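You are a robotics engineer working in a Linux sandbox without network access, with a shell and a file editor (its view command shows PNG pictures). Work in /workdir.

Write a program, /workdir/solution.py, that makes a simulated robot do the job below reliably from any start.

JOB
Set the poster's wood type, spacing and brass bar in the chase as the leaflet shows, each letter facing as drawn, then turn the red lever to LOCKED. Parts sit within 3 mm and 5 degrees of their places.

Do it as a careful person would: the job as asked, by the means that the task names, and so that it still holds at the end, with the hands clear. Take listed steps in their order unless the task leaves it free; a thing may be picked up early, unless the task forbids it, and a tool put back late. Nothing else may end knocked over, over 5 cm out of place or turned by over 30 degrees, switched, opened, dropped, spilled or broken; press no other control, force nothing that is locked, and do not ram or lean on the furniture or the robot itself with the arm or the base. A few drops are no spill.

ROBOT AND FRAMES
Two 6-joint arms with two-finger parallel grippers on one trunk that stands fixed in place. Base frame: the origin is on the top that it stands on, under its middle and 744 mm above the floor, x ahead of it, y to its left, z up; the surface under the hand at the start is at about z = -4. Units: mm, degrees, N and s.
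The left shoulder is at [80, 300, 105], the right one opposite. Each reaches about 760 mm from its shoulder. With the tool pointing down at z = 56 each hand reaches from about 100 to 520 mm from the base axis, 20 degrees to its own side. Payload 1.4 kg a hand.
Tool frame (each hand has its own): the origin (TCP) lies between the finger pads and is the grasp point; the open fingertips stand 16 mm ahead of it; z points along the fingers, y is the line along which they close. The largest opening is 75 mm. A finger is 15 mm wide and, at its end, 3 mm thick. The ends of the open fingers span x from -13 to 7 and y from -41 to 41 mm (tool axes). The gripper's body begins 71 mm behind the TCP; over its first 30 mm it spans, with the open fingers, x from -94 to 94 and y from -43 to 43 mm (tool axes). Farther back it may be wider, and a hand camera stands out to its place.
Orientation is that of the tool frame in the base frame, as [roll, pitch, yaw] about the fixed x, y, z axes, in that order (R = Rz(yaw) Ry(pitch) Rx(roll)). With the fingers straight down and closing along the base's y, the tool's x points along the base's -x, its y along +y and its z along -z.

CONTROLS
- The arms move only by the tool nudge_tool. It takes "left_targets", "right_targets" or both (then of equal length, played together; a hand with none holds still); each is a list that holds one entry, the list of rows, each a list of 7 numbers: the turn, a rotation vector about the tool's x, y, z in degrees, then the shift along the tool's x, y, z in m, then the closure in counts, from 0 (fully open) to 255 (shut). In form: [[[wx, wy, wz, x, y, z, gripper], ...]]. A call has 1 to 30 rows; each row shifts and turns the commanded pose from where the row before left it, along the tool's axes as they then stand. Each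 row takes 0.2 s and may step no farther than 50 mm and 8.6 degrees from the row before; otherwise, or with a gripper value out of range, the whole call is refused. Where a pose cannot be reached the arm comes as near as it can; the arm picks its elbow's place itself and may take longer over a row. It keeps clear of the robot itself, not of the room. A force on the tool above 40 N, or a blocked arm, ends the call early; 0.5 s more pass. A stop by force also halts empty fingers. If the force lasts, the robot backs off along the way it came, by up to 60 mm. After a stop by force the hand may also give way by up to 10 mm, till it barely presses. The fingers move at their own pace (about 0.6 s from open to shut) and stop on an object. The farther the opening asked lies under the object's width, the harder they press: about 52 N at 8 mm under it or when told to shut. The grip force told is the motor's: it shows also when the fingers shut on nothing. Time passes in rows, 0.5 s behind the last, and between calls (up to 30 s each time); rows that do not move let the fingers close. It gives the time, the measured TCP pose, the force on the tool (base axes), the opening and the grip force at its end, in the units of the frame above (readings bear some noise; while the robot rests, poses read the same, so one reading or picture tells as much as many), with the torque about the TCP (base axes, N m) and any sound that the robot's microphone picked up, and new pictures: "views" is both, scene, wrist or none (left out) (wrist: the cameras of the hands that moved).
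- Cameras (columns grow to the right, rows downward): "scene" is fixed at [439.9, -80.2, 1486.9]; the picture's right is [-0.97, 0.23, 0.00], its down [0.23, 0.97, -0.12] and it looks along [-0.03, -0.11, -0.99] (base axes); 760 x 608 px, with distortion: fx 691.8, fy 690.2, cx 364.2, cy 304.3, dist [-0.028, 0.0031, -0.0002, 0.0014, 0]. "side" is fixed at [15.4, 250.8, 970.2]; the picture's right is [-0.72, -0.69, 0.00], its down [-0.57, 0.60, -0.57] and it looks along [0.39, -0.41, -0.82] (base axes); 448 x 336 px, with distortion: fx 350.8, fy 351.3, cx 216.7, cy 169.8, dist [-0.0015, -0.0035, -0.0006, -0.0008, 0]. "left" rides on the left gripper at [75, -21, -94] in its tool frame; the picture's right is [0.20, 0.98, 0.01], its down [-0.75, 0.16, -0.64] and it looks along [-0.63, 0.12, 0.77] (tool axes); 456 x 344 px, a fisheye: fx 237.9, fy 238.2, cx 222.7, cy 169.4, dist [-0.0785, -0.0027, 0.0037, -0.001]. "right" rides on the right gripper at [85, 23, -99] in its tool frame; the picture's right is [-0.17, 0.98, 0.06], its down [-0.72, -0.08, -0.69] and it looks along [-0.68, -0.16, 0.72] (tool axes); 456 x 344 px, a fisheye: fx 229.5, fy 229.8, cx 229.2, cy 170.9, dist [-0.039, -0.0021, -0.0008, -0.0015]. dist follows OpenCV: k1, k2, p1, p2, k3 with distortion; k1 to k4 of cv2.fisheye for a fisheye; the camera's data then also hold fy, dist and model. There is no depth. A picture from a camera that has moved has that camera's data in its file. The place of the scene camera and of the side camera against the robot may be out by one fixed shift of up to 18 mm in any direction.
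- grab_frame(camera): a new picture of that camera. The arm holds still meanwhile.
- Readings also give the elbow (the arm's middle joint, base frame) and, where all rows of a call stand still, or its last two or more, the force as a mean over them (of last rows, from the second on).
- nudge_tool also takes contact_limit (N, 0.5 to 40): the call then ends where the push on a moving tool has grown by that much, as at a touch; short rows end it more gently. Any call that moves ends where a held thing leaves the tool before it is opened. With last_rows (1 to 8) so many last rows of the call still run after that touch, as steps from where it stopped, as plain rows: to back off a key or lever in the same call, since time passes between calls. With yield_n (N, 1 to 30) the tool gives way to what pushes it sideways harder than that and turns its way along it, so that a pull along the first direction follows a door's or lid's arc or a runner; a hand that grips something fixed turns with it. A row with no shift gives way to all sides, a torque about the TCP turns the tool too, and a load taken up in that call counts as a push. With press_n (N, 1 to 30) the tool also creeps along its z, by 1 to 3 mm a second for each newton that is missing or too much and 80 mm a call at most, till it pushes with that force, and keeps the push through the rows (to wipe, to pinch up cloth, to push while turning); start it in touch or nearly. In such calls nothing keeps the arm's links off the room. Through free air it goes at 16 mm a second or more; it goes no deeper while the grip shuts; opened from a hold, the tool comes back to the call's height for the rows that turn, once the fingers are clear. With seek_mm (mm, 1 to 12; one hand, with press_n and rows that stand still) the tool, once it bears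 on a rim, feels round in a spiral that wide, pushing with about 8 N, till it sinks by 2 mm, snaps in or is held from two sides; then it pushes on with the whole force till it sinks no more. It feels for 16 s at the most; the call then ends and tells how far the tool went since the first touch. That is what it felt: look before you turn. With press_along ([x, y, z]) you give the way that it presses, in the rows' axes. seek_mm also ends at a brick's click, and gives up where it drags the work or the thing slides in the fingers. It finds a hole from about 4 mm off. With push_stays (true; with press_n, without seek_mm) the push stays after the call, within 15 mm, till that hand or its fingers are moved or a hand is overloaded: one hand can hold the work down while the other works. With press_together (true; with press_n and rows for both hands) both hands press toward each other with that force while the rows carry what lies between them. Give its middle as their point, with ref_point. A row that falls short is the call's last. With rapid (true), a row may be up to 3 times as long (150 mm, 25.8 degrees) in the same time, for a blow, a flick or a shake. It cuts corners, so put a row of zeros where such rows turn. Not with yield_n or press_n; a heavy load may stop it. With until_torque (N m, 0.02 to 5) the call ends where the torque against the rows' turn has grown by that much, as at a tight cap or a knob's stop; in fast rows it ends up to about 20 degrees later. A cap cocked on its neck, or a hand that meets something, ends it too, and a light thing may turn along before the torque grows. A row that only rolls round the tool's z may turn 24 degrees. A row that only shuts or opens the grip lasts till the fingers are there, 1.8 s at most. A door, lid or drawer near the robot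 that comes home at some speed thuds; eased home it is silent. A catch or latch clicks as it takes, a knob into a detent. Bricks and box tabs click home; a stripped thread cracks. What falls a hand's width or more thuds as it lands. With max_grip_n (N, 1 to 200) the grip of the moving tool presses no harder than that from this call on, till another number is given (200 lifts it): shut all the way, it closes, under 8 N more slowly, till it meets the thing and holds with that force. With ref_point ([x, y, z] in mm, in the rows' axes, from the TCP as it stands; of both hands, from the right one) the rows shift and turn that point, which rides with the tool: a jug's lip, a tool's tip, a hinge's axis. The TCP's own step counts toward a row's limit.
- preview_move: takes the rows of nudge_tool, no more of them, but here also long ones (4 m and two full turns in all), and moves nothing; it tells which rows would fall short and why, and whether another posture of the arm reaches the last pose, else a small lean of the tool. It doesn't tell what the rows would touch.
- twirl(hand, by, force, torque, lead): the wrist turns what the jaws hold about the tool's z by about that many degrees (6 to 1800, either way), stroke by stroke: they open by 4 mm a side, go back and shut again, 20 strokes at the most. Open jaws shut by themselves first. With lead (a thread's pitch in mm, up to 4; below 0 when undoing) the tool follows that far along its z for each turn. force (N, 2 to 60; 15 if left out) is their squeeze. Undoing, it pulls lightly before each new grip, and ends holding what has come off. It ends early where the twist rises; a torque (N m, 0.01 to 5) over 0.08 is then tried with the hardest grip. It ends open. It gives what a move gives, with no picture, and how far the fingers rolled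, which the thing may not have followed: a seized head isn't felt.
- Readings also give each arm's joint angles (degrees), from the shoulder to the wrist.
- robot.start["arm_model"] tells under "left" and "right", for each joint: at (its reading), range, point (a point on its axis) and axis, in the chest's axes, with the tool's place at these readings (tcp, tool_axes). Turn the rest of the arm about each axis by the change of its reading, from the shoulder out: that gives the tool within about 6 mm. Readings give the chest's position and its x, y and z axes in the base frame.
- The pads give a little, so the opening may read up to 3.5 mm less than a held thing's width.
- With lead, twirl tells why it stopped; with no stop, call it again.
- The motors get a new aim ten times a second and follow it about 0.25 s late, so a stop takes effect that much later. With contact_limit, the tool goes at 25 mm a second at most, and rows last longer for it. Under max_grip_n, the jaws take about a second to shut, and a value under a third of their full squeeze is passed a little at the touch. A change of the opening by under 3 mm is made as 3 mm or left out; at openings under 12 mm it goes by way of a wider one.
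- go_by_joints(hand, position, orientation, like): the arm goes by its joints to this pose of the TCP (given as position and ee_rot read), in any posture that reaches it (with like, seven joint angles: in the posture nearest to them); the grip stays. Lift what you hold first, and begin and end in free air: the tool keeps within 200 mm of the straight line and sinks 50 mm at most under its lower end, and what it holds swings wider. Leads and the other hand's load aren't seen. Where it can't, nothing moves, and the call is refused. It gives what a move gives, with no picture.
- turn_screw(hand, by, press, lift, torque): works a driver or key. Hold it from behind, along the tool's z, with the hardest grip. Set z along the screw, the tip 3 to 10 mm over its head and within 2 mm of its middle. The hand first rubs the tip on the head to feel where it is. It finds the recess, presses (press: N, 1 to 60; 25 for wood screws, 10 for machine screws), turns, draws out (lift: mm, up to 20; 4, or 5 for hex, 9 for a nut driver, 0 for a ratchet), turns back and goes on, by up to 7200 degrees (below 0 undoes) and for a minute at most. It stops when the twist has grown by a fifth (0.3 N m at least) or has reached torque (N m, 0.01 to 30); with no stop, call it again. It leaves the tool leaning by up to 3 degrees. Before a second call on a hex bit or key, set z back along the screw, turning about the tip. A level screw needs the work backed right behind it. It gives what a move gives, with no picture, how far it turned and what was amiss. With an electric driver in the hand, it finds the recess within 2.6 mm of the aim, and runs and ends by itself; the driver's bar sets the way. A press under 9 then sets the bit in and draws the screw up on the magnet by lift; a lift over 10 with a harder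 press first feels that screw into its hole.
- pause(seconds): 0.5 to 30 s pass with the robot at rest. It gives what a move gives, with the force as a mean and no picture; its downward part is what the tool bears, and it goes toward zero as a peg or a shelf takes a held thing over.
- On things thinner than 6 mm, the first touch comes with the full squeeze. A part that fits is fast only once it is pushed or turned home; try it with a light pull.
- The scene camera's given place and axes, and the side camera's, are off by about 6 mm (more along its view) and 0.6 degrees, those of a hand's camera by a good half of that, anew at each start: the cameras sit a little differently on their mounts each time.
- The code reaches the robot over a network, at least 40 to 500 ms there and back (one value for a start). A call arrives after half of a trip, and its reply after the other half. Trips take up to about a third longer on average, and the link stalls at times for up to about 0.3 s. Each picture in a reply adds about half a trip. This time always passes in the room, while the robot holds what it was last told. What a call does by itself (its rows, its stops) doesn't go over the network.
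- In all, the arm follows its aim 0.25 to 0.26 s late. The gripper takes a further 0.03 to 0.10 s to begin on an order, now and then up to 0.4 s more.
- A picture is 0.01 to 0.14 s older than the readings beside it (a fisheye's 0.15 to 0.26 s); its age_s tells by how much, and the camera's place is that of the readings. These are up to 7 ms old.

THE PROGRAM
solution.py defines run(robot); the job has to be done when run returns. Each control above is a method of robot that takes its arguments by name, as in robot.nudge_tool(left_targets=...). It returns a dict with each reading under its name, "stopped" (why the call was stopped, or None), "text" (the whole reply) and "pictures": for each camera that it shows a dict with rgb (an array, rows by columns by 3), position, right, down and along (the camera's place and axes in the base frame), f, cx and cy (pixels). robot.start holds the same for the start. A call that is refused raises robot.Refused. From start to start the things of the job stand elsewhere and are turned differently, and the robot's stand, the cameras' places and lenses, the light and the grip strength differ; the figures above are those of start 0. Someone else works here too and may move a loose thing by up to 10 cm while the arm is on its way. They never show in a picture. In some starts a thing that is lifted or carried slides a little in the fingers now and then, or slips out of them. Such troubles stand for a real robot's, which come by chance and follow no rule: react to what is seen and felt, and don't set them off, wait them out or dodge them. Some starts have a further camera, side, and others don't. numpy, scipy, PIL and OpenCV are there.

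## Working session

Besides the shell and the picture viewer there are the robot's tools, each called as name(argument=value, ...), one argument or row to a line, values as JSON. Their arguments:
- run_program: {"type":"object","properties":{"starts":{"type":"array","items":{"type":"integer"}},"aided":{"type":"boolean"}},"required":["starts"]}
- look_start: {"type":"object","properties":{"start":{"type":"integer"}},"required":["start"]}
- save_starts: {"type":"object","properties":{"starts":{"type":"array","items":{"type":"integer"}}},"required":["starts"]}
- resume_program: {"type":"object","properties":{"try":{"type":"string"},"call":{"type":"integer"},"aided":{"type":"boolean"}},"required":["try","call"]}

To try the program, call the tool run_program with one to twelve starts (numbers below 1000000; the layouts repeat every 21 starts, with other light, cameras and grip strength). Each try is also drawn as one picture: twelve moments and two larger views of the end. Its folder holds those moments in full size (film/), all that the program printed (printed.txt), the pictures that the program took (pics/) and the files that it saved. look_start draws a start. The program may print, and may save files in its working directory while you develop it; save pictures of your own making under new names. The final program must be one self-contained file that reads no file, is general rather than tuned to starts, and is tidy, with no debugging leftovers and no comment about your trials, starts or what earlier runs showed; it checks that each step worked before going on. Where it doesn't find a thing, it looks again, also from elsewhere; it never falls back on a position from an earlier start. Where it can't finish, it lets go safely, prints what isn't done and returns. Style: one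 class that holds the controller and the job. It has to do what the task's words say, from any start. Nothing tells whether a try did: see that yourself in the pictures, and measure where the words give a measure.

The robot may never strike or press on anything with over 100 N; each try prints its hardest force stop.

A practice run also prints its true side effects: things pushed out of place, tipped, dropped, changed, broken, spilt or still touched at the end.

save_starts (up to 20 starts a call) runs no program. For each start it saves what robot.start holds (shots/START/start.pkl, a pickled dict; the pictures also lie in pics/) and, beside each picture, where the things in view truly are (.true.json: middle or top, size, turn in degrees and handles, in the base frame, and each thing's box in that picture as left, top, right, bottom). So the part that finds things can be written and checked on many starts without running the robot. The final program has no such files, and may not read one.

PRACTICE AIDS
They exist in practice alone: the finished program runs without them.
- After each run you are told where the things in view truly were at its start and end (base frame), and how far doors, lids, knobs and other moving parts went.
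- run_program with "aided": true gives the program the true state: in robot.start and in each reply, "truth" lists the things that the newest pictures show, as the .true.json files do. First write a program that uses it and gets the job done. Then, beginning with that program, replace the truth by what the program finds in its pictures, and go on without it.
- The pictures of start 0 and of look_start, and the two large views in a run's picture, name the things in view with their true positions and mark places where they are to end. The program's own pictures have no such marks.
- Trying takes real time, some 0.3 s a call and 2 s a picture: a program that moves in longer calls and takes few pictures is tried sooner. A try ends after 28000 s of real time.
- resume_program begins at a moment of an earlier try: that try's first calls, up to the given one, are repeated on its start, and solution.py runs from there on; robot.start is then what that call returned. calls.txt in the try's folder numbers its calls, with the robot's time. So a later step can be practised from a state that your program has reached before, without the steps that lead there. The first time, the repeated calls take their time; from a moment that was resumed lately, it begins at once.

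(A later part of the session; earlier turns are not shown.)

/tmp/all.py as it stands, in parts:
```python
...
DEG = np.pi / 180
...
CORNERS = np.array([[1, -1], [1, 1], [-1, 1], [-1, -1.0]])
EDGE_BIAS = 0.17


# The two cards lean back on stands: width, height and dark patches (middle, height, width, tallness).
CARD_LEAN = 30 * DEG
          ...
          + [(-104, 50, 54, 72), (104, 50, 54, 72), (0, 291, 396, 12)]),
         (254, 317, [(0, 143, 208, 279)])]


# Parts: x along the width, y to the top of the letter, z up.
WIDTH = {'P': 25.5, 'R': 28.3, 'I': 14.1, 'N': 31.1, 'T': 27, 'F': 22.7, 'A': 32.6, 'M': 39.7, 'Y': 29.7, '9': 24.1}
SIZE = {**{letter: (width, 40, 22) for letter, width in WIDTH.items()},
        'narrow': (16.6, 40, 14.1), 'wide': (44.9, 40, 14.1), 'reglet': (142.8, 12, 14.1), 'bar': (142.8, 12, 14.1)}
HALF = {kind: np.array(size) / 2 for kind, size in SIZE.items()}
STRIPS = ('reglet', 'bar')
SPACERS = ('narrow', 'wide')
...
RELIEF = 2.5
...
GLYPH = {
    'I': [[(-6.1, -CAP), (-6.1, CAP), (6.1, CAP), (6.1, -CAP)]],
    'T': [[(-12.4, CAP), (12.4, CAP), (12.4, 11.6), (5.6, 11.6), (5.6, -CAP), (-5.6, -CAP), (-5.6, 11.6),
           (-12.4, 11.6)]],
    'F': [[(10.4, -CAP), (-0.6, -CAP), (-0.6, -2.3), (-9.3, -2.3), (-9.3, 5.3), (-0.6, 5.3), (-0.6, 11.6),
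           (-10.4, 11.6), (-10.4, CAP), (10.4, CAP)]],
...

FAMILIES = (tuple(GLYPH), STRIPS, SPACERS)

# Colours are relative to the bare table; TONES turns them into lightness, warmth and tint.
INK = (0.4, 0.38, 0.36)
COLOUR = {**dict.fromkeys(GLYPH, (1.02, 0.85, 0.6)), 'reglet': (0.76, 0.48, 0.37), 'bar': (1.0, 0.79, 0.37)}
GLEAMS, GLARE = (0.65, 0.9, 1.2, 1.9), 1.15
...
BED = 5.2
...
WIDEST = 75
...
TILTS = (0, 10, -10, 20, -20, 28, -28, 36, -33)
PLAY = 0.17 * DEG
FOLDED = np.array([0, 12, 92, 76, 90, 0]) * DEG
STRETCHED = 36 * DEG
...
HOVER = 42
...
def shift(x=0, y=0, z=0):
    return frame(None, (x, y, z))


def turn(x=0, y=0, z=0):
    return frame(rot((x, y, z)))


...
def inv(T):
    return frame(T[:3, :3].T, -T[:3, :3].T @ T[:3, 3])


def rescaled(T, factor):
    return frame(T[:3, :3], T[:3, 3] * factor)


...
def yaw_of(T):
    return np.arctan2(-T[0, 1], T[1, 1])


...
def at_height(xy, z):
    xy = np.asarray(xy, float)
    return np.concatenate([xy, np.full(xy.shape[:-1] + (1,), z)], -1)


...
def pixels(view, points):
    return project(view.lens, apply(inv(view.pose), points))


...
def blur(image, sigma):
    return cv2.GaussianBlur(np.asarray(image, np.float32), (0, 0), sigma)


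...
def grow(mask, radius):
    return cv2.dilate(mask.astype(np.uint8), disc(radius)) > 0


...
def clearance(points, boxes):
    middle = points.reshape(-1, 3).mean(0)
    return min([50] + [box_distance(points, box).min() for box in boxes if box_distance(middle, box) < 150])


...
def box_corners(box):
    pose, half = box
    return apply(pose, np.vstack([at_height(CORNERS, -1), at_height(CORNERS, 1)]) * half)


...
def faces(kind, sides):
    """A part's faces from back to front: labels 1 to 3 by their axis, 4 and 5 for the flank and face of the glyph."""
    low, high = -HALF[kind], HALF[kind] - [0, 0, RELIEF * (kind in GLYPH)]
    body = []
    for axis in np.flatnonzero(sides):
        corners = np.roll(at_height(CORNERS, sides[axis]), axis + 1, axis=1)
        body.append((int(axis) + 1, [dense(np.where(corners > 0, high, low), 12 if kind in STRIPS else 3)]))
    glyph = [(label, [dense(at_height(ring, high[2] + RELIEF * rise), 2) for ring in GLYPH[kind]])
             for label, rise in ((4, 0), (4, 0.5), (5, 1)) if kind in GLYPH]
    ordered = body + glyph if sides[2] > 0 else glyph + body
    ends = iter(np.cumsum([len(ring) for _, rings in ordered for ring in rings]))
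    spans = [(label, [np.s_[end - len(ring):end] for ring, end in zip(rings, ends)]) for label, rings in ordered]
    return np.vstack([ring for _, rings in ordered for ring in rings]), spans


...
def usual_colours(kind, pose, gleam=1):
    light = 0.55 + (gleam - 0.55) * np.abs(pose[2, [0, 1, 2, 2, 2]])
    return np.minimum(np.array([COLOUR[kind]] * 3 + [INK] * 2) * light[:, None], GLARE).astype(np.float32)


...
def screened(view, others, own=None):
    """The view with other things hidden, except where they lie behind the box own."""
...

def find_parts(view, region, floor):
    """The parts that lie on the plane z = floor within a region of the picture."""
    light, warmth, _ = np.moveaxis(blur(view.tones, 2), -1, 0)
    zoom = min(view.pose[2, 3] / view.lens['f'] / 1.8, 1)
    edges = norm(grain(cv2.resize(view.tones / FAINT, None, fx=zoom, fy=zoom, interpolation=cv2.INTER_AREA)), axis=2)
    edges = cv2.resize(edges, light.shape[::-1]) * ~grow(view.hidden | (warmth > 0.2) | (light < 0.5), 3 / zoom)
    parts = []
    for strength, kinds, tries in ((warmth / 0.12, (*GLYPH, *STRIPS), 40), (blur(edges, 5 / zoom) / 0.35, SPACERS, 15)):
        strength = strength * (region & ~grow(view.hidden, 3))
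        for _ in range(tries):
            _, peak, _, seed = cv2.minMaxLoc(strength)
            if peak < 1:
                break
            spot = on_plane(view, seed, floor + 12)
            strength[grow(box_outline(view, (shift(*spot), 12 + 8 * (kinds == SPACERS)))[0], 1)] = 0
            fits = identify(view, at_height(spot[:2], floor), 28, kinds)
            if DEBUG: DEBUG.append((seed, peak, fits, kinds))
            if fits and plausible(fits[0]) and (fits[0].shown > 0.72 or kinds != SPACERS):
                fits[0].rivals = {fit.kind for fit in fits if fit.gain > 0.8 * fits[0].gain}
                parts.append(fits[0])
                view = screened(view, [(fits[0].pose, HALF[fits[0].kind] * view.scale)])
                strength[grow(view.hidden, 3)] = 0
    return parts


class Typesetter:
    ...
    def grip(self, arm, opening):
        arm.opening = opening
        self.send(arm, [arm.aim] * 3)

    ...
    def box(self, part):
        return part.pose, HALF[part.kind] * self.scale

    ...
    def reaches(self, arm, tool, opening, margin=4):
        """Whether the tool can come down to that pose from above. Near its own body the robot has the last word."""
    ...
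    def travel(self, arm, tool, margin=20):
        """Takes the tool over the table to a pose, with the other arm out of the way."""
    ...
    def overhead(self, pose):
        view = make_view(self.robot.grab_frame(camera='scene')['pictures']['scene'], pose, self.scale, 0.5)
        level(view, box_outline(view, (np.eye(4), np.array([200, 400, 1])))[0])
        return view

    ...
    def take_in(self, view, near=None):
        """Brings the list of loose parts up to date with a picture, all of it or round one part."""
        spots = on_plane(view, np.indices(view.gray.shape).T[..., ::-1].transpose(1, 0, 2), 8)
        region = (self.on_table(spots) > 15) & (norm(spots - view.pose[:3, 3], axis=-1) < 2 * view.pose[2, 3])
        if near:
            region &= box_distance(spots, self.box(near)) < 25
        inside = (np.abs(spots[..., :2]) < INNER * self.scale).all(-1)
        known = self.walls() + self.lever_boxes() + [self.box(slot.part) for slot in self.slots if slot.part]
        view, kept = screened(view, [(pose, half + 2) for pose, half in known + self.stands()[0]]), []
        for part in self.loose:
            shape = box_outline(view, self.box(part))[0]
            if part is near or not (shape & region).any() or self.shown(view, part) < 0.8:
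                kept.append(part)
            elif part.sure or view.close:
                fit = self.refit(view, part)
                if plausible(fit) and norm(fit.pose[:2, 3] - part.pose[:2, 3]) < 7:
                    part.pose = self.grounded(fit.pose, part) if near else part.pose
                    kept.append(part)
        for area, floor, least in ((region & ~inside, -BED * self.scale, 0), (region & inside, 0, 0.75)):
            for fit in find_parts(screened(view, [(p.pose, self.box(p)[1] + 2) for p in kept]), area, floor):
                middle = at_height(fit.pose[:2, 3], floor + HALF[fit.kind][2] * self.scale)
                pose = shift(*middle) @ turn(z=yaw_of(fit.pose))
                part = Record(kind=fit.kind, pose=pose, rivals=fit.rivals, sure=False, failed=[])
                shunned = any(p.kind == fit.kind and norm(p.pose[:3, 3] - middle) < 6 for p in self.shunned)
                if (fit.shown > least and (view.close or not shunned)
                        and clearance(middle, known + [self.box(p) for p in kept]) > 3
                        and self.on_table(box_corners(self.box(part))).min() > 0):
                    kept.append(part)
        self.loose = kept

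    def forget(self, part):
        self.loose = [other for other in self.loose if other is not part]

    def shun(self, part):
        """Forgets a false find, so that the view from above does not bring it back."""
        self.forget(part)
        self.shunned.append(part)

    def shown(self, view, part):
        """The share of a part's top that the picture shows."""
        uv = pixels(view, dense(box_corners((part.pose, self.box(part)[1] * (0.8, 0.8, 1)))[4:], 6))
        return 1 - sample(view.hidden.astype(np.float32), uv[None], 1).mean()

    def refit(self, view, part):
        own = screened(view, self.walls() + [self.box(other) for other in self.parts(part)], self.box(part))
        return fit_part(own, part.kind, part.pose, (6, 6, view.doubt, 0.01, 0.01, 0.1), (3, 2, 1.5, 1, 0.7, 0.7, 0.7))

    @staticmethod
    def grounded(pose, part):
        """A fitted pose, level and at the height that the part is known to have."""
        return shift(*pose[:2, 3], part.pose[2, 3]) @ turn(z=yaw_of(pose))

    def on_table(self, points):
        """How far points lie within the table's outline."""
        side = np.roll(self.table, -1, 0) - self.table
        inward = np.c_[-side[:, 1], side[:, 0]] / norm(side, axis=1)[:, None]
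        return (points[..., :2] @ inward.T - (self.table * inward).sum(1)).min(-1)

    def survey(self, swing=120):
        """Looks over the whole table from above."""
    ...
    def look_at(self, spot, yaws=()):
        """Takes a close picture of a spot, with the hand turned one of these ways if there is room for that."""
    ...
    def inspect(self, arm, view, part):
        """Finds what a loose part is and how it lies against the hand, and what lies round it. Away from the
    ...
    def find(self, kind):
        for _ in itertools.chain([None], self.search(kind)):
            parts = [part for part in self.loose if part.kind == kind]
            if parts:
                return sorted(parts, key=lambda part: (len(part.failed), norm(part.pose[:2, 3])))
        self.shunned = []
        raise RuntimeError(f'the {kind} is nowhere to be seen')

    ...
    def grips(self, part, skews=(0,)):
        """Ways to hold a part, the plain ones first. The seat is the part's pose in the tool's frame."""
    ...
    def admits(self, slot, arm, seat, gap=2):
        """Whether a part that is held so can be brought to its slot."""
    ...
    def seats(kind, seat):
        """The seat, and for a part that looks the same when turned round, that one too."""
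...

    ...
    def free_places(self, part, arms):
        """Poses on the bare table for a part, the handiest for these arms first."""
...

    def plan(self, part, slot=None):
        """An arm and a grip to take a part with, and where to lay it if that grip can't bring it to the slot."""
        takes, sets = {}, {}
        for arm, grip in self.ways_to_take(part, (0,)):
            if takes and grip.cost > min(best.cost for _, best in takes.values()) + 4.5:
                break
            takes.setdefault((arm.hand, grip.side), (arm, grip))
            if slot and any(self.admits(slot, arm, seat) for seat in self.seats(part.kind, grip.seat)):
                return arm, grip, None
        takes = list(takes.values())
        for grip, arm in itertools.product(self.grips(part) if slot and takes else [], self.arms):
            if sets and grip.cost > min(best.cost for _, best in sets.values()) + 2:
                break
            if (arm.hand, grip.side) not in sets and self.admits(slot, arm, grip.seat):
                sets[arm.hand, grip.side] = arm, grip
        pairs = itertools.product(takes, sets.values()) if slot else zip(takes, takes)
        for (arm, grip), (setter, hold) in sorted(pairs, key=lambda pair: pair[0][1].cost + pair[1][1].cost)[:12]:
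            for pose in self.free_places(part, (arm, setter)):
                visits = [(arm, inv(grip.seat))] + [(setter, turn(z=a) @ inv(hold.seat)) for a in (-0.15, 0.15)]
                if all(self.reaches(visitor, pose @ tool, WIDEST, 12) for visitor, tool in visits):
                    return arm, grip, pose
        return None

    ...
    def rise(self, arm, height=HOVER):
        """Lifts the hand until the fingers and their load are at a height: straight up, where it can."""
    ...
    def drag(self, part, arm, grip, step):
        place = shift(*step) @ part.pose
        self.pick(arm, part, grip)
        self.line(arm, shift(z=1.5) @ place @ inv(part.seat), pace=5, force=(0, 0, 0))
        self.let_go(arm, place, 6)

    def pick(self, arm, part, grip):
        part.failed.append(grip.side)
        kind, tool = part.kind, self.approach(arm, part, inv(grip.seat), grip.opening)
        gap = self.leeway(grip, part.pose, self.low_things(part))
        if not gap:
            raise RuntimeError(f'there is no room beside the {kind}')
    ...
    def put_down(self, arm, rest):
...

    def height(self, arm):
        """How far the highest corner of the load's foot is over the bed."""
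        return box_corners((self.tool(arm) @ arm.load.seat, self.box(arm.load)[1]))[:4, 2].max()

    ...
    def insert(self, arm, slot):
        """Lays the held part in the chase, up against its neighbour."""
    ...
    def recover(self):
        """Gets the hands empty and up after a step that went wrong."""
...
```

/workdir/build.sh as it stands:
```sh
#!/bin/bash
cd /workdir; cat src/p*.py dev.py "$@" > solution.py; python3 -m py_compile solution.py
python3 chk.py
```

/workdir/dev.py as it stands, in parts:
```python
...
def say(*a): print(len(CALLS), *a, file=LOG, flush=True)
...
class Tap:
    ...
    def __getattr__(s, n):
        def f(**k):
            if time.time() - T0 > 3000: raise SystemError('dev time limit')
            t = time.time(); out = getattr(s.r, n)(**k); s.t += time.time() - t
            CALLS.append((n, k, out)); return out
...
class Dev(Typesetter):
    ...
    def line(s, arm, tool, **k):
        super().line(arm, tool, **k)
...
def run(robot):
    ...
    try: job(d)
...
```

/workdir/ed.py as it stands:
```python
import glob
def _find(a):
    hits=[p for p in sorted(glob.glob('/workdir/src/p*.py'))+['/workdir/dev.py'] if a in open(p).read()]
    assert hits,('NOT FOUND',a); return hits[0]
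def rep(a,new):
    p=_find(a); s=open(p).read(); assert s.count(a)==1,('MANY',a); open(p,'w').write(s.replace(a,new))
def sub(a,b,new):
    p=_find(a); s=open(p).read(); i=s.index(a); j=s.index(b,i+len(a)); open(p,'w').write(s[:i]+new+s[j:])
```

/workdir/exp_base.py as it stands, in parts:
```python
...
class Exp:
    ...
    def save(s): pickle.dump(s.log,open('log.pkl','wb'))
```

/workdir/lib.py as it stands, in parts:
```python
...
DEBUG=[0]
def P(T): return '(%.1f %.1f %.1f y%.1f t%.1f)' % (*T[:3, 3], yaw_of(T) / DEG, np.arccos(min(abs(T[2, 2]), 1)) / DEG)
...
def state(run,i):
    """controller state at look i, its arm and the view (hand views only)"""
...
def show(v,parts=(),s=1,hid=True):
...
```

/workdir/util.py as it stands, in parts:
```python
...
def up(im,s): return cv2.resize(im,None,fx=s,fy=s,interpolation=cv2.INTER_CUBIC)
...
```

View /workdir/v/b.png

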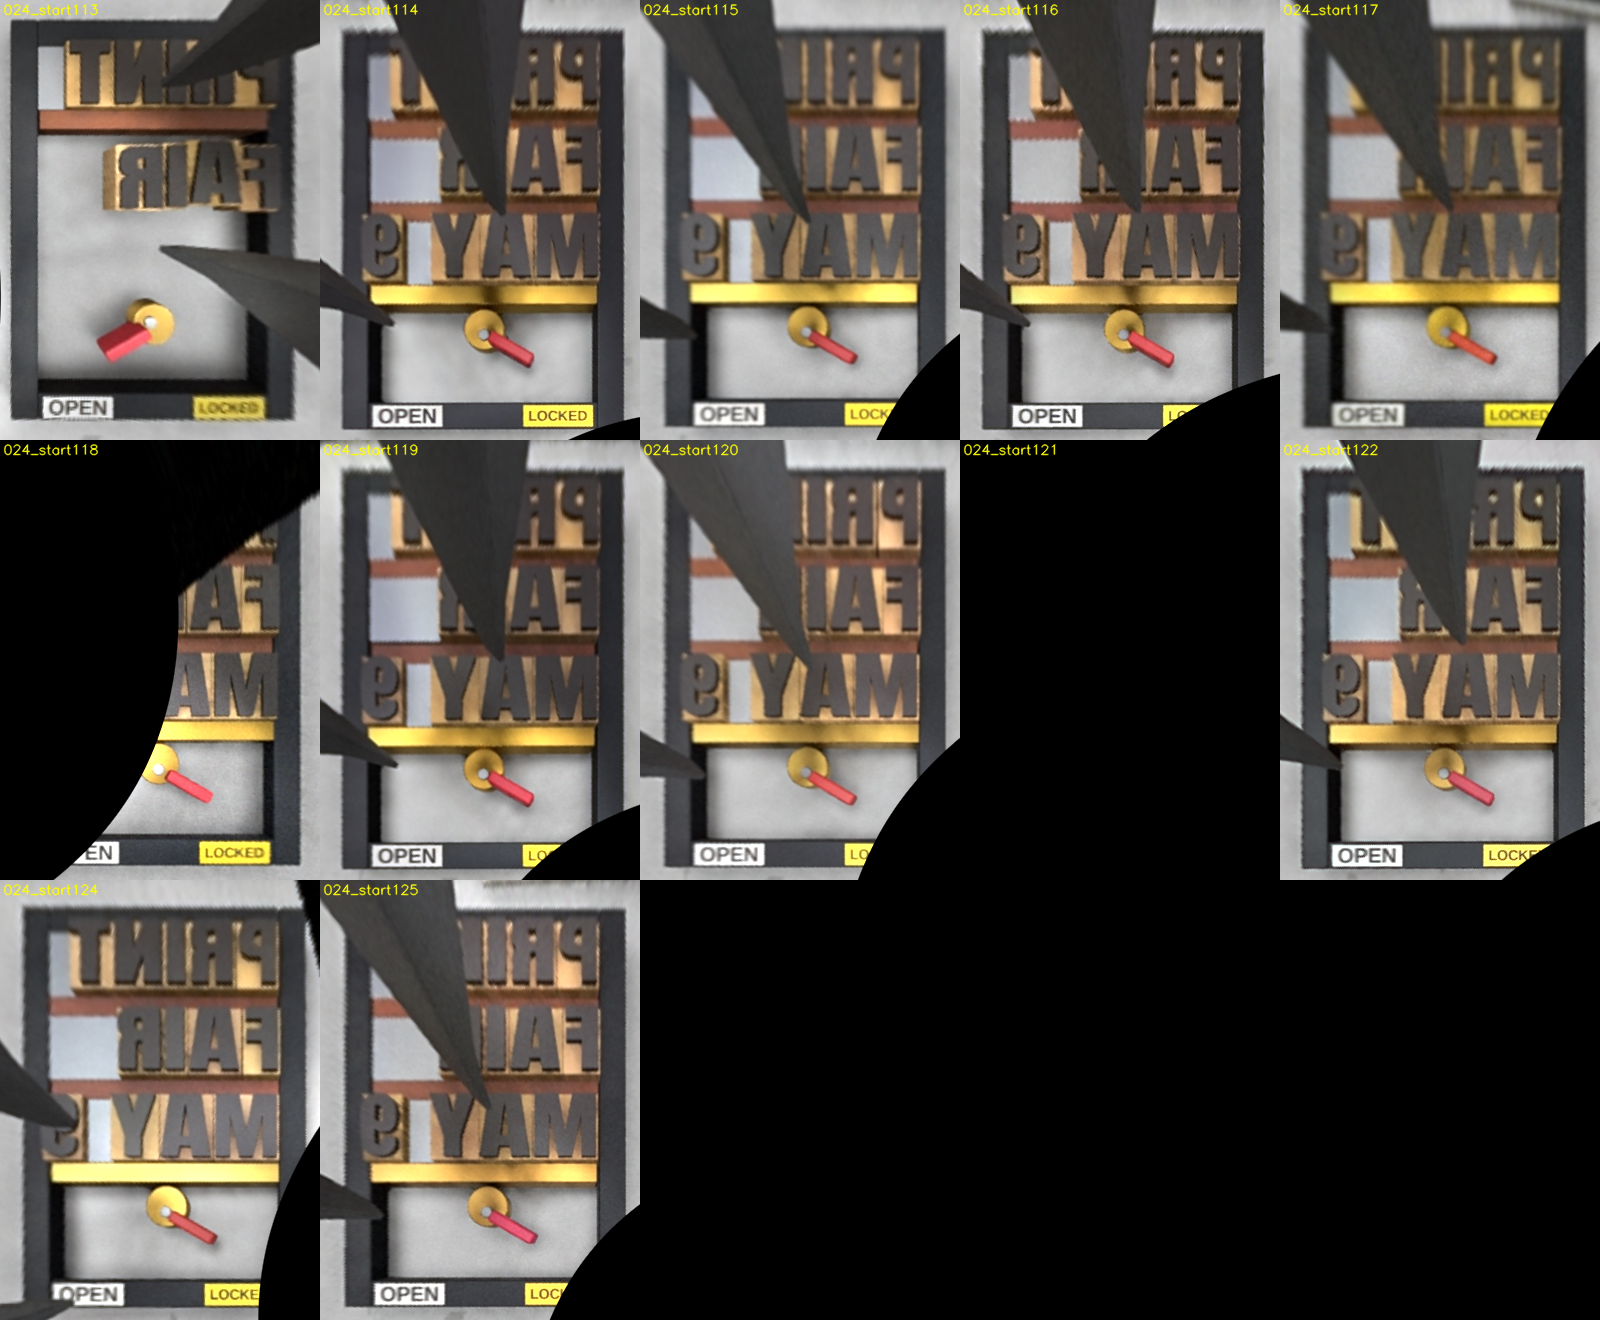

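View /workdir/v/a.png

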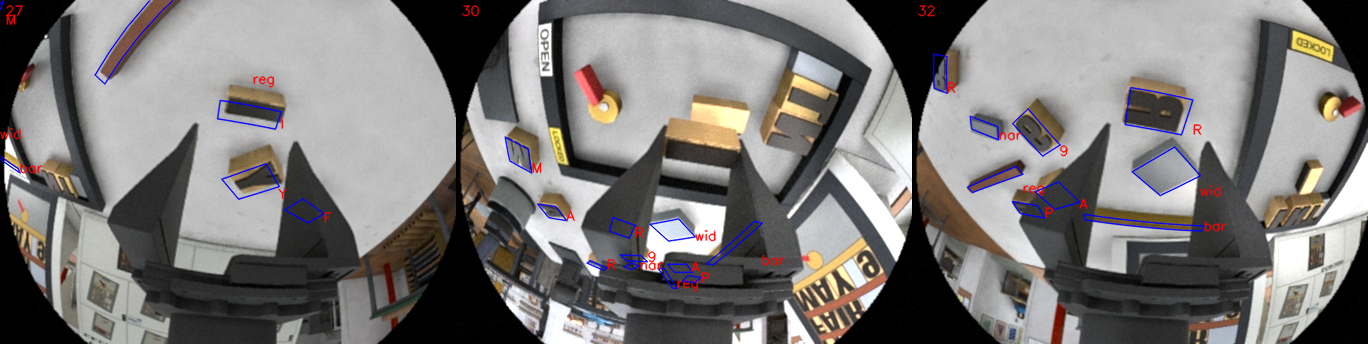

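```bash
cd /workdir && export OMP_NUM_THREADS=1 && python3 - <<'E'
from ed import *
rep("# Parts: x along the width, y to the top of the letter, z up.\n","# Parts: x along the width, y to the top of the letter, z up. A letter on its side is a kind of its own, facing x.\n")
rep("""SIZE = {**{letter: (width, 40, 22) for letter, width in WIDTH.items()},
""","""FALLEN = {'fallen ' + letter: letter for letter in WIDTH}
SIZE = {**{letter: (width, 40, 22) for letter, width in WIDTH.items()},
        **{kind: (22, 40, WIDTH[letter]) for kind, letter in FALLEN.items()},
""")
rep("""}

FAMILIES = (tuple(GLYPH), STRIPS, SPACERS)""","""}
FAMILIES = (tuple(GLYPH), STRIPS, SPACERS, *zip(FALLEN))""")
rep("EDGE_BIAS = 0.17\n\n\n","EDGE_BIAS = 0.17\n\n")
rep("(254, 317, [(0, 143, 208, 279)])]\n\n\n","(254, 317, [(0, 143, 208, 279)])]\n\n")
rep("COLOUR = {**dict.fromkeys(GLYPH, (1.02, 0.85, 0.6)), 'reglet'","COLOUR = {**dict.fromkeys([*GLYPH, *FALLEN], (1.02, 0.85, 0.6)), 'reglet'")
rep("""    low, high = -HALF[kind], HALF[kind] - [0, 0, RELIEF""","""    if kind in FALLEN:
        points, spans = faces(FALLEN[kind], (-sides[2], sides[1], sides[0]))
        return points[:, ::-1] * (1, 1, -1), spans
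    low, high = -HALF[kind], HALF[kind] - [0, 0, RELIEF""")
rep("np.abs(pose[2, [0, 1, 2, 2, 2]])","np.abs(pose[2, [2, 1, 0, 0, 0] if kind in FALLEN else [0, 1, 2, 2, 2]])")
rep('''def find_parts(view, region, floor):
    """The parts that lie on the plane z = floor within a region of the picture."""''','''def find_parts(view, region, floor, groups):
    """The parts of these groups of kinds that lie on the plane z = floor within a region of the picture."""''')
rep("""    for strength, kinds, tries in ((warmth / 0.12, (*GLYPH, *STRIPS), 40), (blur(edges, 5 / zoom) / 0.35, SPACERS, 15)):
        strength = strength * (region & ~grow(view.hidden, 3))
""","""    for kinds in groups:
        strength, tries = (blur(edges, 5 / zoom) / 0.35, 15) if kinds == SPACERS else (warmth / 0.12, 40)
        strength *= region & ~grow(view.hidden, 3)
""")
sub("        for area, floor, least in ((region & ~inside","    def forget(self, part):",'''        self.loose = kept
        areas = (region & ~inside, -BED * self.scale, 0), (region & inside, 0, 0.75)
        self.discover(view, areas, known, [(*GLYPH, *STRIPS), SPACERS])
        wanted = [slot.kind for slot in self.slots if not slot.part]
        fallen = [kind for kind, letter in FALLEN.items() if len(self.stock(letter)) < wanted.count(letter)]
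        if fallen:
            self.discover(view, areas, known, [fallen])

    def discover(self, view, areas, known, groups):
        """Adds the parts that are new in the picture. An area is a region, its floor and how much of a part must show."""
        for area, floor, least in areas:
            for fit in find_parts(screened(view, [(p.pose, self.box(p)[1] + 2) for p in self.loose]), area, floor, groups):
                middle = at_height(fit.pose[:2, 3], floor + HALF[fit.kind][2] * self.scale)
                pose = shift(*middle) @ turn(z=yaw_of(fit.pose))
                part = Record(kind=fit.kind, pose=pose, rivals=fit.rivals, sure=False, failed=[])
                shunned = any(p.kind == fit.kind and norm(p.pose[:3, 3] - middle) < 6 for p in self.shunned)
                if (fit.shown > least and (view.close or not shunned)
                        and clearance(middle, known + [self.box(p) for p in self.loose]) > 3
                        and self.on_table(box_corners(self.box(part))).min() > 0):
                    self.loose.append(part)

    def stock(self, kind):
        return [part for part in self.loose if kind in (part.kind, FALLEN.get(part.kind))]

''')
rep("""            parts = [part for part in self.loose if part.kind == kind]
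            if parts:
                return sorted(parts, key""","""            if self.stock(kind):
                return sorted(self.stock(kind), key""")
sub("    def plan(self, part, slot=None):","        takes, sets = {}, {}",'''    def righting(self, part, arm, seat):
        """A pose on the bare table from which a fallen letter tips onto its foot, or None. For that the hand has to
        take it leaning far over its face, and to lay it down leaning as far the other way."""
        if seat[2, 0] > -0.5:
            return None
        half, tipped = self.box(part)[1], turn(y=-RIGHTING)
        tipped = shift(z=np.abs(tipped[2, :3]) @ half - half[2]) @ tipped
        poses = (pose @ tipped for pose in self.free_places(part, [arm]))
        return next((pose for pose in poses if self.reaches(arm, pose @ inv(seat), WIDEST)), None)

    def plan(self, part, slot=None):
        """An arm and a grip to take a part with, and where to lay it if that grip can't bring it to the slot, or
        can't stand it up."""
        def serves(arm, seat):
            return self.righting(part, arm, seat) is not None if fallen else self.admits(slot, arm, seat)

        fallen = part.kind in FALLEN
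''')
rep("if takes and grip.cost > min(best.cost for _, best in takes.values()) + 4.5:","if takes and grip.cost > min(best.cost for _, best in takes.values()) + (9 if fallen else 4.5):")
rep("if slot and any(self.admits(slot, arm, seat) for seat in self.seats(part.kind, grip.seat)):","if (slot or fallen) and any(serves(arm, seat) for seat in self.seats(part.kind, grip.seat)):")
rep("self.grips(part) if slot and takes else []","self.grips(part) if (slot or fallen) and takes else []")
rep("not in sets and self.admits(slot, arm, grip.seat):","not in sets and serves(arm, grip.seat):")
rep("sets.values()) if slot else zip","sets.values()) if slot or fallen else zip")
rep("self.reaches(visitor, pose @ tool, WIDEST, 12)","self.reaches(visitor, pose @ tool, WIDEST, 4 if fallen else 12)")
rep("PLAY = 0.17 * DEG\n","RIGHTING = 68 * DEG\nPLAY = 0.17 * DEG\n")
rep("""                self.pick(arm, part, grip)
                self.rise(arm)
                if place is None:
                    self.insert(arm, slot)
                else:
                    self.put_down(arm, place)
""","""                self.pick(arm, part, grip)
                self.rise(arm)
                if place is not None:
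                    self.put_down(arm, place)
                elif part.kind in FALLEN:
                    self.stand_up(arm, grip)
                else:
                    self.insert(arm, slot)
""")
rep("    def height(self, arm):",'''    def stand_up(self, arm, grip):
        part, place = arm.load, self.righting(arm.load, arm, grip.seat)
        if place is None:
            raise RuntimeError(f'there is no place to stand the {part.kind} up')
        self.put_down(arm, place)
        part.kind = FALLEN[part.kind]
        part.pose[2, 3] = (HALF[part.kind][2] - BED) * self.scale
        self.inspect(*self.look_at(part.pose[:3, 3]), part)

    def height(self, arm):''')
E
grep -n "def upright" -A8 src/*.py | head -20
cat > t_f.py <<'E'
from lib import *
from PIL import Image
import time
d,_,_=state('024_start121',28); t=time.time(); d.survey(); print(time.time()-t,len(DEBUG),[p.kind+P(p.pose) for p in d.loose if 'I' in p.kind])
for seed,peak,fits,kinds in DEBUG[1:]: print(seed,'%.1f'%peak,kinds[0],[(f.kind,P(f.pose),round(f.gain,1),round(f.misfit,2),round(f.hue_misfit,2),round(f.shown,2)) for f in fits[:3]])
for p in d.loose:
    if p.kind in FALLEN:
        t=time.time(); r=d.plan(p); print(time.time()-t,r and (r[0].hand,r[1].side,r[1].tilt,r[1].cost,r[2] is not None and P(r[2])))
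        if r and r[2] is None: print(P(d.righting(p,r[0],r[1].seat)))
v=d.overhead(rescaled(d.scene,d.scale)); c=pixels(v,np.zeros(3)).astype(int)*4
Image.fromarray(show(v,d.loose,4)[c[1]-300:c[1]+300,c[0]-400:c[0]+400]).save('v/a.png')
E
python3 t_f.py
```

```text
src/p2_edges.py:113:def upright(tilt):
src/p2_edges.py-114-    """The tool's pose with its fingertips on the origin, pointing down and by tilt degrees ahead."""
src/p2_edges.py-115-    T = turn(y=np.pi - tilt * DEG)
src/p2_edges.py-116-    return shift(-apply(T, PAD)[0], 0, -apply(T, finger_points(0))[..., 2].min()) @ T
src/p2_edges.py-117-
src/p2_edges.py-118-
src/p2_edges.py-119-def clearance(points, boxes):
src/p2_edges.py-120-    middle = points.reshape(-1, 3).mean(0)
src/p2_edges.py-121-    return min([50] + [box_distance(points, box).min() for box in boxes if box_distance(middle, box) < 150])
40.36197233200073 36 ['I(-205.3 312.3 6.5 y157.7 t0.0)', 'fallen I(22.3 9.8 7.9 y92.5 t0.0)']
(328, 430) 7.3 I [('bar', '(101.1 -205.2 2.4 y81.0 t2.1)', np.float32(459.6), np.float32(0.02), np.float32(0.01), np.float32(1.0))]
(216, 389) 4.6 I [('reglet', '(25.6 -421.2 2.5 y106.8 t2.4)', np.float32(240.0), np.float32(0.01), np.float32(0.02), np.float32(1.0))]
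(626, 443) 4.6 I [('F', '(30.9 372.4 6.7 y153.2 t1.1)', np.float32(102.1), np.float32(0.02), np.float32(0.02), np.float32(1.0)), ('P', '(31.9 371.9 6.4 y153.6 t0.3)', np.float32(87.2), np.float32(0.07), np.float32(0.12), np.float32(1.0)), ('I', '(26.2 374.2 6.5 y154.8 t0.5)', np.float32(26.4), np.float32(0.22), np.float32(0.41), np.float32(1.0))]
(574, 408) 4.0 I [('Y', '(-0.5 298.8 6.9 y41.2 t1.1)', np.float32(105.2), np.float32(0.02), np.float32(0.02), np.float32(1.0)), ('T', '(-0.2 298.5 6.6 y41.7 t0.6)', np.float32(74.2), np.float32(0.1), np.float32(0.12), np.float32(1.0)), ('F', '(-3.4 295.9 6.6 y36.2 t0.2)', np.float32(34.7), np.float32(0.2), np.float32(0.27), np.float32(1.0))]
(241, 382) 3.7 I [('A', '(36.9 -302.2 6.7 y-156.1 t1.0)', np.float32(127.7), np.float32(0.02), np.float32(0.03), np.float32(1.0)), ('Y', '(37.2 -301.7 6.5 y29.4 t0.7)', np.float32(83.1), np.float32(0.12), np.float32(0.22), np.float32(1.0)), ('R', '(37.4 -301.2 6.6 y-149.9 t0.7)', np.float32(73.7), np.float32(0.14), np.float32(0.29), np.float32(1.0))]
(340, 276) 3.4 I [('A', '(-188.1 -194.1 6.6 y-74.4 t0.7)', np.float32(104.4), np.float32(0.03), np.float32(0.04), np.float32(1.0)), ('Y', '(-187.5 -194.2 6.6 y104.8 t0.4)', np.float32(78.9), np.float32(0.1), np.float32(0.15), np.float32(1.0)), ('A', '(-187.9 -193.7 6.5 y106.0 t0.4)', np.float32(61.1), np.float32(0.15), np.float32(0.22), np.float32(1.0))]
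(547, 315) 3.4 I [('reglet', '(-141.2 197.6 2.3 y142.6 t3.1)', np.float32(175.5), np.float32(0.02), np.float32(0.02), np.float32(1.0)), ('bar', '(-141.1 197.6 2.3 y142.6 t3.2)', np.float32(120.2), np.float32(0.12), np.float32(0.07), np.float32(1.0))]
(226, 273) 3.2 I [('R', '(-147.1 -405.2 6.5 y-118.5 t1.2)', np.float32(100.8), np.float32(0.03), np.float32(0.04), np.float32(1.0)), ('R', '(-147.1 -405.8 6.6 y61.8 t0.6)', np.float32(89.5), np.float32(0.06), np.float32(0.1), np.float32(1.0)), ('A', '(-147.1 -405.3 6.4 y-119.5 t0.9)', np.float32(85.9), np.float32(0.07), np.float32(0.17), np.float32(1.0))]
(600, 310) 2.7 I [('I', '(-205.3 312.3 6.7 y157.7 t1.0)', np.float32(73.9), np.float32(0.01), np.float32(0.02), np.float32(1.0))]
(272, 336) 2.7 I [('9', '(-51.1 -292.0 6.6 y116.2 t1.1)', np.float32(83.5), np.float32(0.02), np.float32(0.04), np.float32(1.0)), ('9', '(-50.9 -292.0 6.6 y-63.9 t1.2)', np.float32(77.1), np.float32(0.05), np.float32(0.1), np.float32(1.0)), ('F', '(-50.4 -291.9 6.5 y-64.8 t1.0)', np.float32(68.3), np.float32(0.08), np.float32(0.18), np.float32(1.0))]
(387, 264) 2.3 I [('M', '(-206.8 -77.0 6.6 y164.4 t0.9)', np.float32(122.6), np.float32(0.02), np.float32(0.04), np.float32(1.0)), ('M', '(-206.9 -76.9 6.5 y-15.8 t0.7)', np.float32(98.3), np.float32(0.08), np.float32(0.22), np.float32(1.0)), ('N', '(-211.1 -76.2 6.6 y166.0 t0.7)', np.float32(72.0), np.float32(0.11), np.float32(0.34), np.float32(1.0))]
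(332, 340) 2.1 I [('R', '(-64.2 -182.8 6.5 y-13.8 t1.9)', np.float32(96.4), np.float32(0.02), np.float32(0.06), np.float32(1.0)), ('R', '(-63.6 -182.7 6.6 y166.1 t1.2)', np.float32(92.2), np.float32(0.03), np.float32(0.14), np.float32(1.0)), ('P', '(-64.6 -182.7 6.6 y-13.7 t1.5)', np.float32(85.2), np.float32(0.05), np.float32(0.15), np.float32(1.0))]
(224, 382) 2.0 I [('P', '(70.0 -363.8 6.7 y174.6 t0.9)', np.float32(103.3), np.float32(0.02), np.float32(0.04), np.float32(1.0)), ('F', '(68.7 -363.7 6.6 y177.0 t0.8)', np.float32(74.9), np.float32(0.1), np.float32(0.17), np.float32(1.0)), ('9', '(69.0 -364.2 6.6 y-3.9 t0.9)', np.float32(41.2), np.float32(0.21), np.float32(0.33), np.float32(1.0))]
(328, 379) 1.7 narrow [('wide', '(8.2 -176.5 2.0 y126.3 t0.1)', np.float64(54.0), np.float64(0.22), np.float64(0.0), np.float64(1.0))]
(233, 322) 1.6 narrow [('narrow', '(-61.5 -369.7 2.1 y153.4 t0.0)', np.float64(33.4), np.float64(0.24), np.float64(0.0), np.float64(1.0))]
(194, 184) 1.2 narrow [('narrow', '(-322.5 -536.4 2.1 y137.5 t0.1)', np.float64(21.4), np.float64(0.24), np.float64(0.33), np.float64(0.67))]
(217, 319) 1.2 narrow []
(435, 205) 1.1 narrow []
(334, 250) 1.1 narrow [('narrow', '(-202.4 -198.1 2.1 y18.0 t0.0)', np.float64(0.0), np.float64(1.0), np.float64(0.0), np.float64(0.0))]
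(746, 483) 1.1 narrow [('narrow', '(53.6 625.0 2.1 y90.4 t0.0)', np.float64(16.3), np.float64(0.28), np.float64(0.0), np.float64(0.53))]
(99, 327) 1.1 narrow []
(509, 297) 1.1 narrow [('narrow', '(-216.2 152.0 2.0 y-0.8 t0.2)', np.float64(27.1), np.float64(0.19), np.float64(1.33), np.float64(0.62))]
(410, 255) 1.0 narrow [('narrow', '(-221.8 -65.3 2.1 y160.5 t0.0)', np.float64(3.9), np.float64(0.26), np.float64(0.0), np.float64(0.07))]
(205, 369) 1.0 narrow [('narrow', '(19.0 -394.9 2.1 y18.0 t0.0)', np.float64(0.0), np.float64(1.0), np.float64(0.6), np.float64(0.0))]
(218, 191) 1.0 narrow []
(522, 300) 1.0 narrow [('narrow', '(-216.0 151.8 2.1 y-0.2 t0.0)', np.float64(27.0), np.float64(0.19), np.float64(1.33), np.float64(0.62))]
(245, 203) 1.0 narrow [('narrow', '(-274.8 -420.8 2.1 y91.2 t0.1)', np.float64(31.6), np.float64(0.14), np.float64(0.33), np.float64(0.62))]
(419, 393) 7.0 I [('P', '(48.4 4.1 12.3 y-77.8 t0.0)', np.float32(9.0), np.float32(0.3), np.float32(0.27), np.float32(0.71)), ('F', '(49.2 1.8 12.3 y-77.6 t0.0)', np.float32(-31.2), np.float32(0.46), np.float32(0.42), np.float32(0.7)), ('I', '(47.5 -7.1 12.3 y93.0 t0.1)', np.float32(-52.3), np.float32(0.95), np.float32(0.88), np.float32(0.83))]
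(418, 402) 6.6 I [('I', '(66.5 -2.4 12.3 y95.3 t0.0)', np.float32(-18.1), np.float32(1.23), np.float32(0.94), np.float32(0.38)), ('I', '(56.7 17.9 12.3 y169.6 t0.0)', np.float32(-30.1), np.float32(1.21), np.float32(0.95), np.float32(0.57)), ('F', '(65.1 16.7 12.3 y-33.0 t0.1)', np.float32(-46.2), np.float32(1.45), np.float32(1.55), np.float32(0.25))]
(419, 384) 5.3 I [('F', '(27.4 -1.8 12.3 y-94.4 t0.3)', np.float32(-23.7), np.float32(0.38), np.float32(0.35), np.float32(1.0)), ('I', '(23.9 -7.7 12.3 y91.7 t0.1)', np.float32(-73.7), np.float32(0.74), np.float32(0.79), np.float32(1.0))]
(411, 393) 2.1 I [('P', '(48.4 4.3 12.3 y-78.1 t0.0)', np.float32(9.1), np.float32(0.3), np.float32(0.26), np.float32(0.71)), ('F', '(49.3 1.8 12.3 y-78.1 t0.0)', np.float32(-29.6), np.float32(0.45), np.float32(0.41), np.float32(0.69)), ('I', '(48.1 -5.5 12.3 y100.1 t0.1)', np.float32(-52.4), np.float32(0.9), np.float32(0.87), np.float32(0.76))]
(410, 402) 2.0 I [('I', '(55.2 15.3 12.3 y176.8 t0.0)', np.float32(-33.3), np.float32(1.25), np.float32(0.97), np.float32(0.65))]
(427, 386) 1.7 I [('F', '(27.9 -1.5 12.3 y-94.0 t0.3)', np.float32(-18.8), np.float32(0.37), np.float32(0.33), np.float32(1.0)), ('I', '(25.9 -7.8 12.3 y91.8 t0.2)', np.float32(-73.1), np.float32(0.75), np.float32(0.8), np.float32(1.0))]
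(426, 402) 1.3 I [('I', '(56.4 2.7 12.3 y125.7 t0.1)', np.float32(-35.0), np.float32(0.99), np.float32(0.92), np.float32(0.54)), ('P', '(68.0 14.1 12.3 y-63.5 t0.0)', np.float32(-46.9), np.float32(1.39), np.float32(1.53), np.float32(0.26)), ('F', '(63.6 15.8 12.3 y-27.5 t0.1)', np.float32(-49.9), np.float32(1.43), np.float32(1.52), np.float32(0.29))]
(419, 393) 7.0 fallen I [('fallen I', '(22.3 9.8 7.8 y92.5 t0.2)', np.float32(172.2), np.float32(0.03), np.float32(0.01), np.float32(1.0)), ('fallen I', '(22.4 7.0 7.9 y-87.5 t0.1)', np.float32(171.9), np.float32(0.03), np.float32(0.01), np.float32(1.0))]
1.0733201503753662 ('left', 0, -33, np.float64(5.994747701113033), False)
(0.0 175.0 8.5 y-0.0 t68.0)
```

View /workdir/v/a.png

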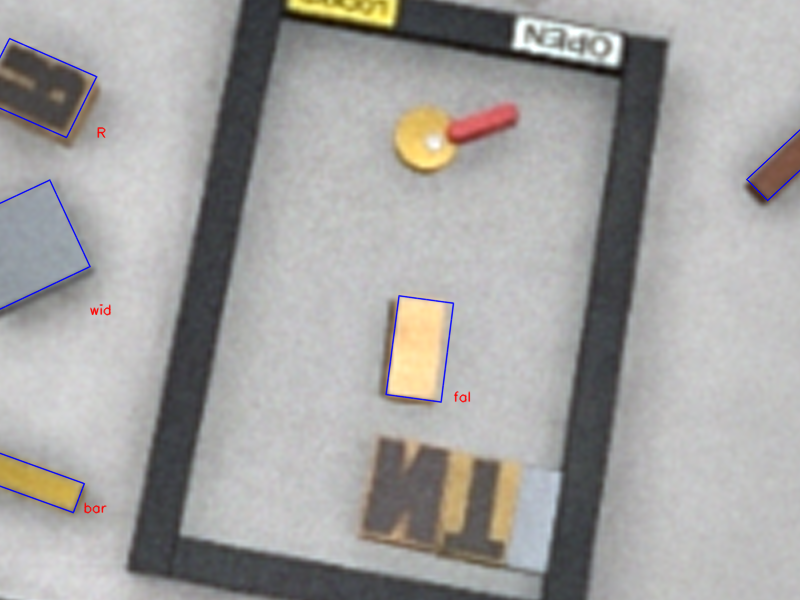

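```bash
cd /workdir && cat > j_top.py <<'E'
def job(d):
    work = d.work
    def rigged():
        for n, kind in enumerate(['I', 'T', 'I', 'P', 'N']):
            try:
                parts = [p for p in d.loose if p.kind == kind]
                plan = parts and d.plan(parts[0])
                if not plan: continue
                arm, grip, place = plan; part = parts[0]
                d.pick(arm, part, grip); d.rise(arm)
                done = False
                for place in d.free_places(part, [arm]):
                    for sense in ((1, -1) if n % 2 else (-1, 1))[:1]:
                        tool = shift(z=28) @ place @ turn(y=sense * 62 * DEG) @ inv(part.seat)
                        if d.reaches(arm, tool, WIDEST, -4):
                            d.travel(arm, shift(z=HOVER) @ tool); d.line(arm, tool); arm.load = None; d.grip(arm, WIDEST); d.rise(arm); done = True
                            d.places = d.places[norm(d.places - place[:2, 3], axis=1) > 110]; say('TOPPLED', kind, P(place)); break
                    if done: break
                if not done: d.recover()
            except RuntimeError as e:
                say('RIG', e); d.recover()
        d.survey()
        d.lines = d.lines[:3]; d.turn_lever = lambda: setattr(d, 'locked', True)
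        work()
    d.work = rigged
    d.run()
E
sed -i 's/> 3000: raise/> 4500: raise/' dev.py; ./build.sh j_top.py
```

```text
find_parts undefined {'DEBUG'}
turn_lever undefined {'say'}
work undefined {'say'}
```

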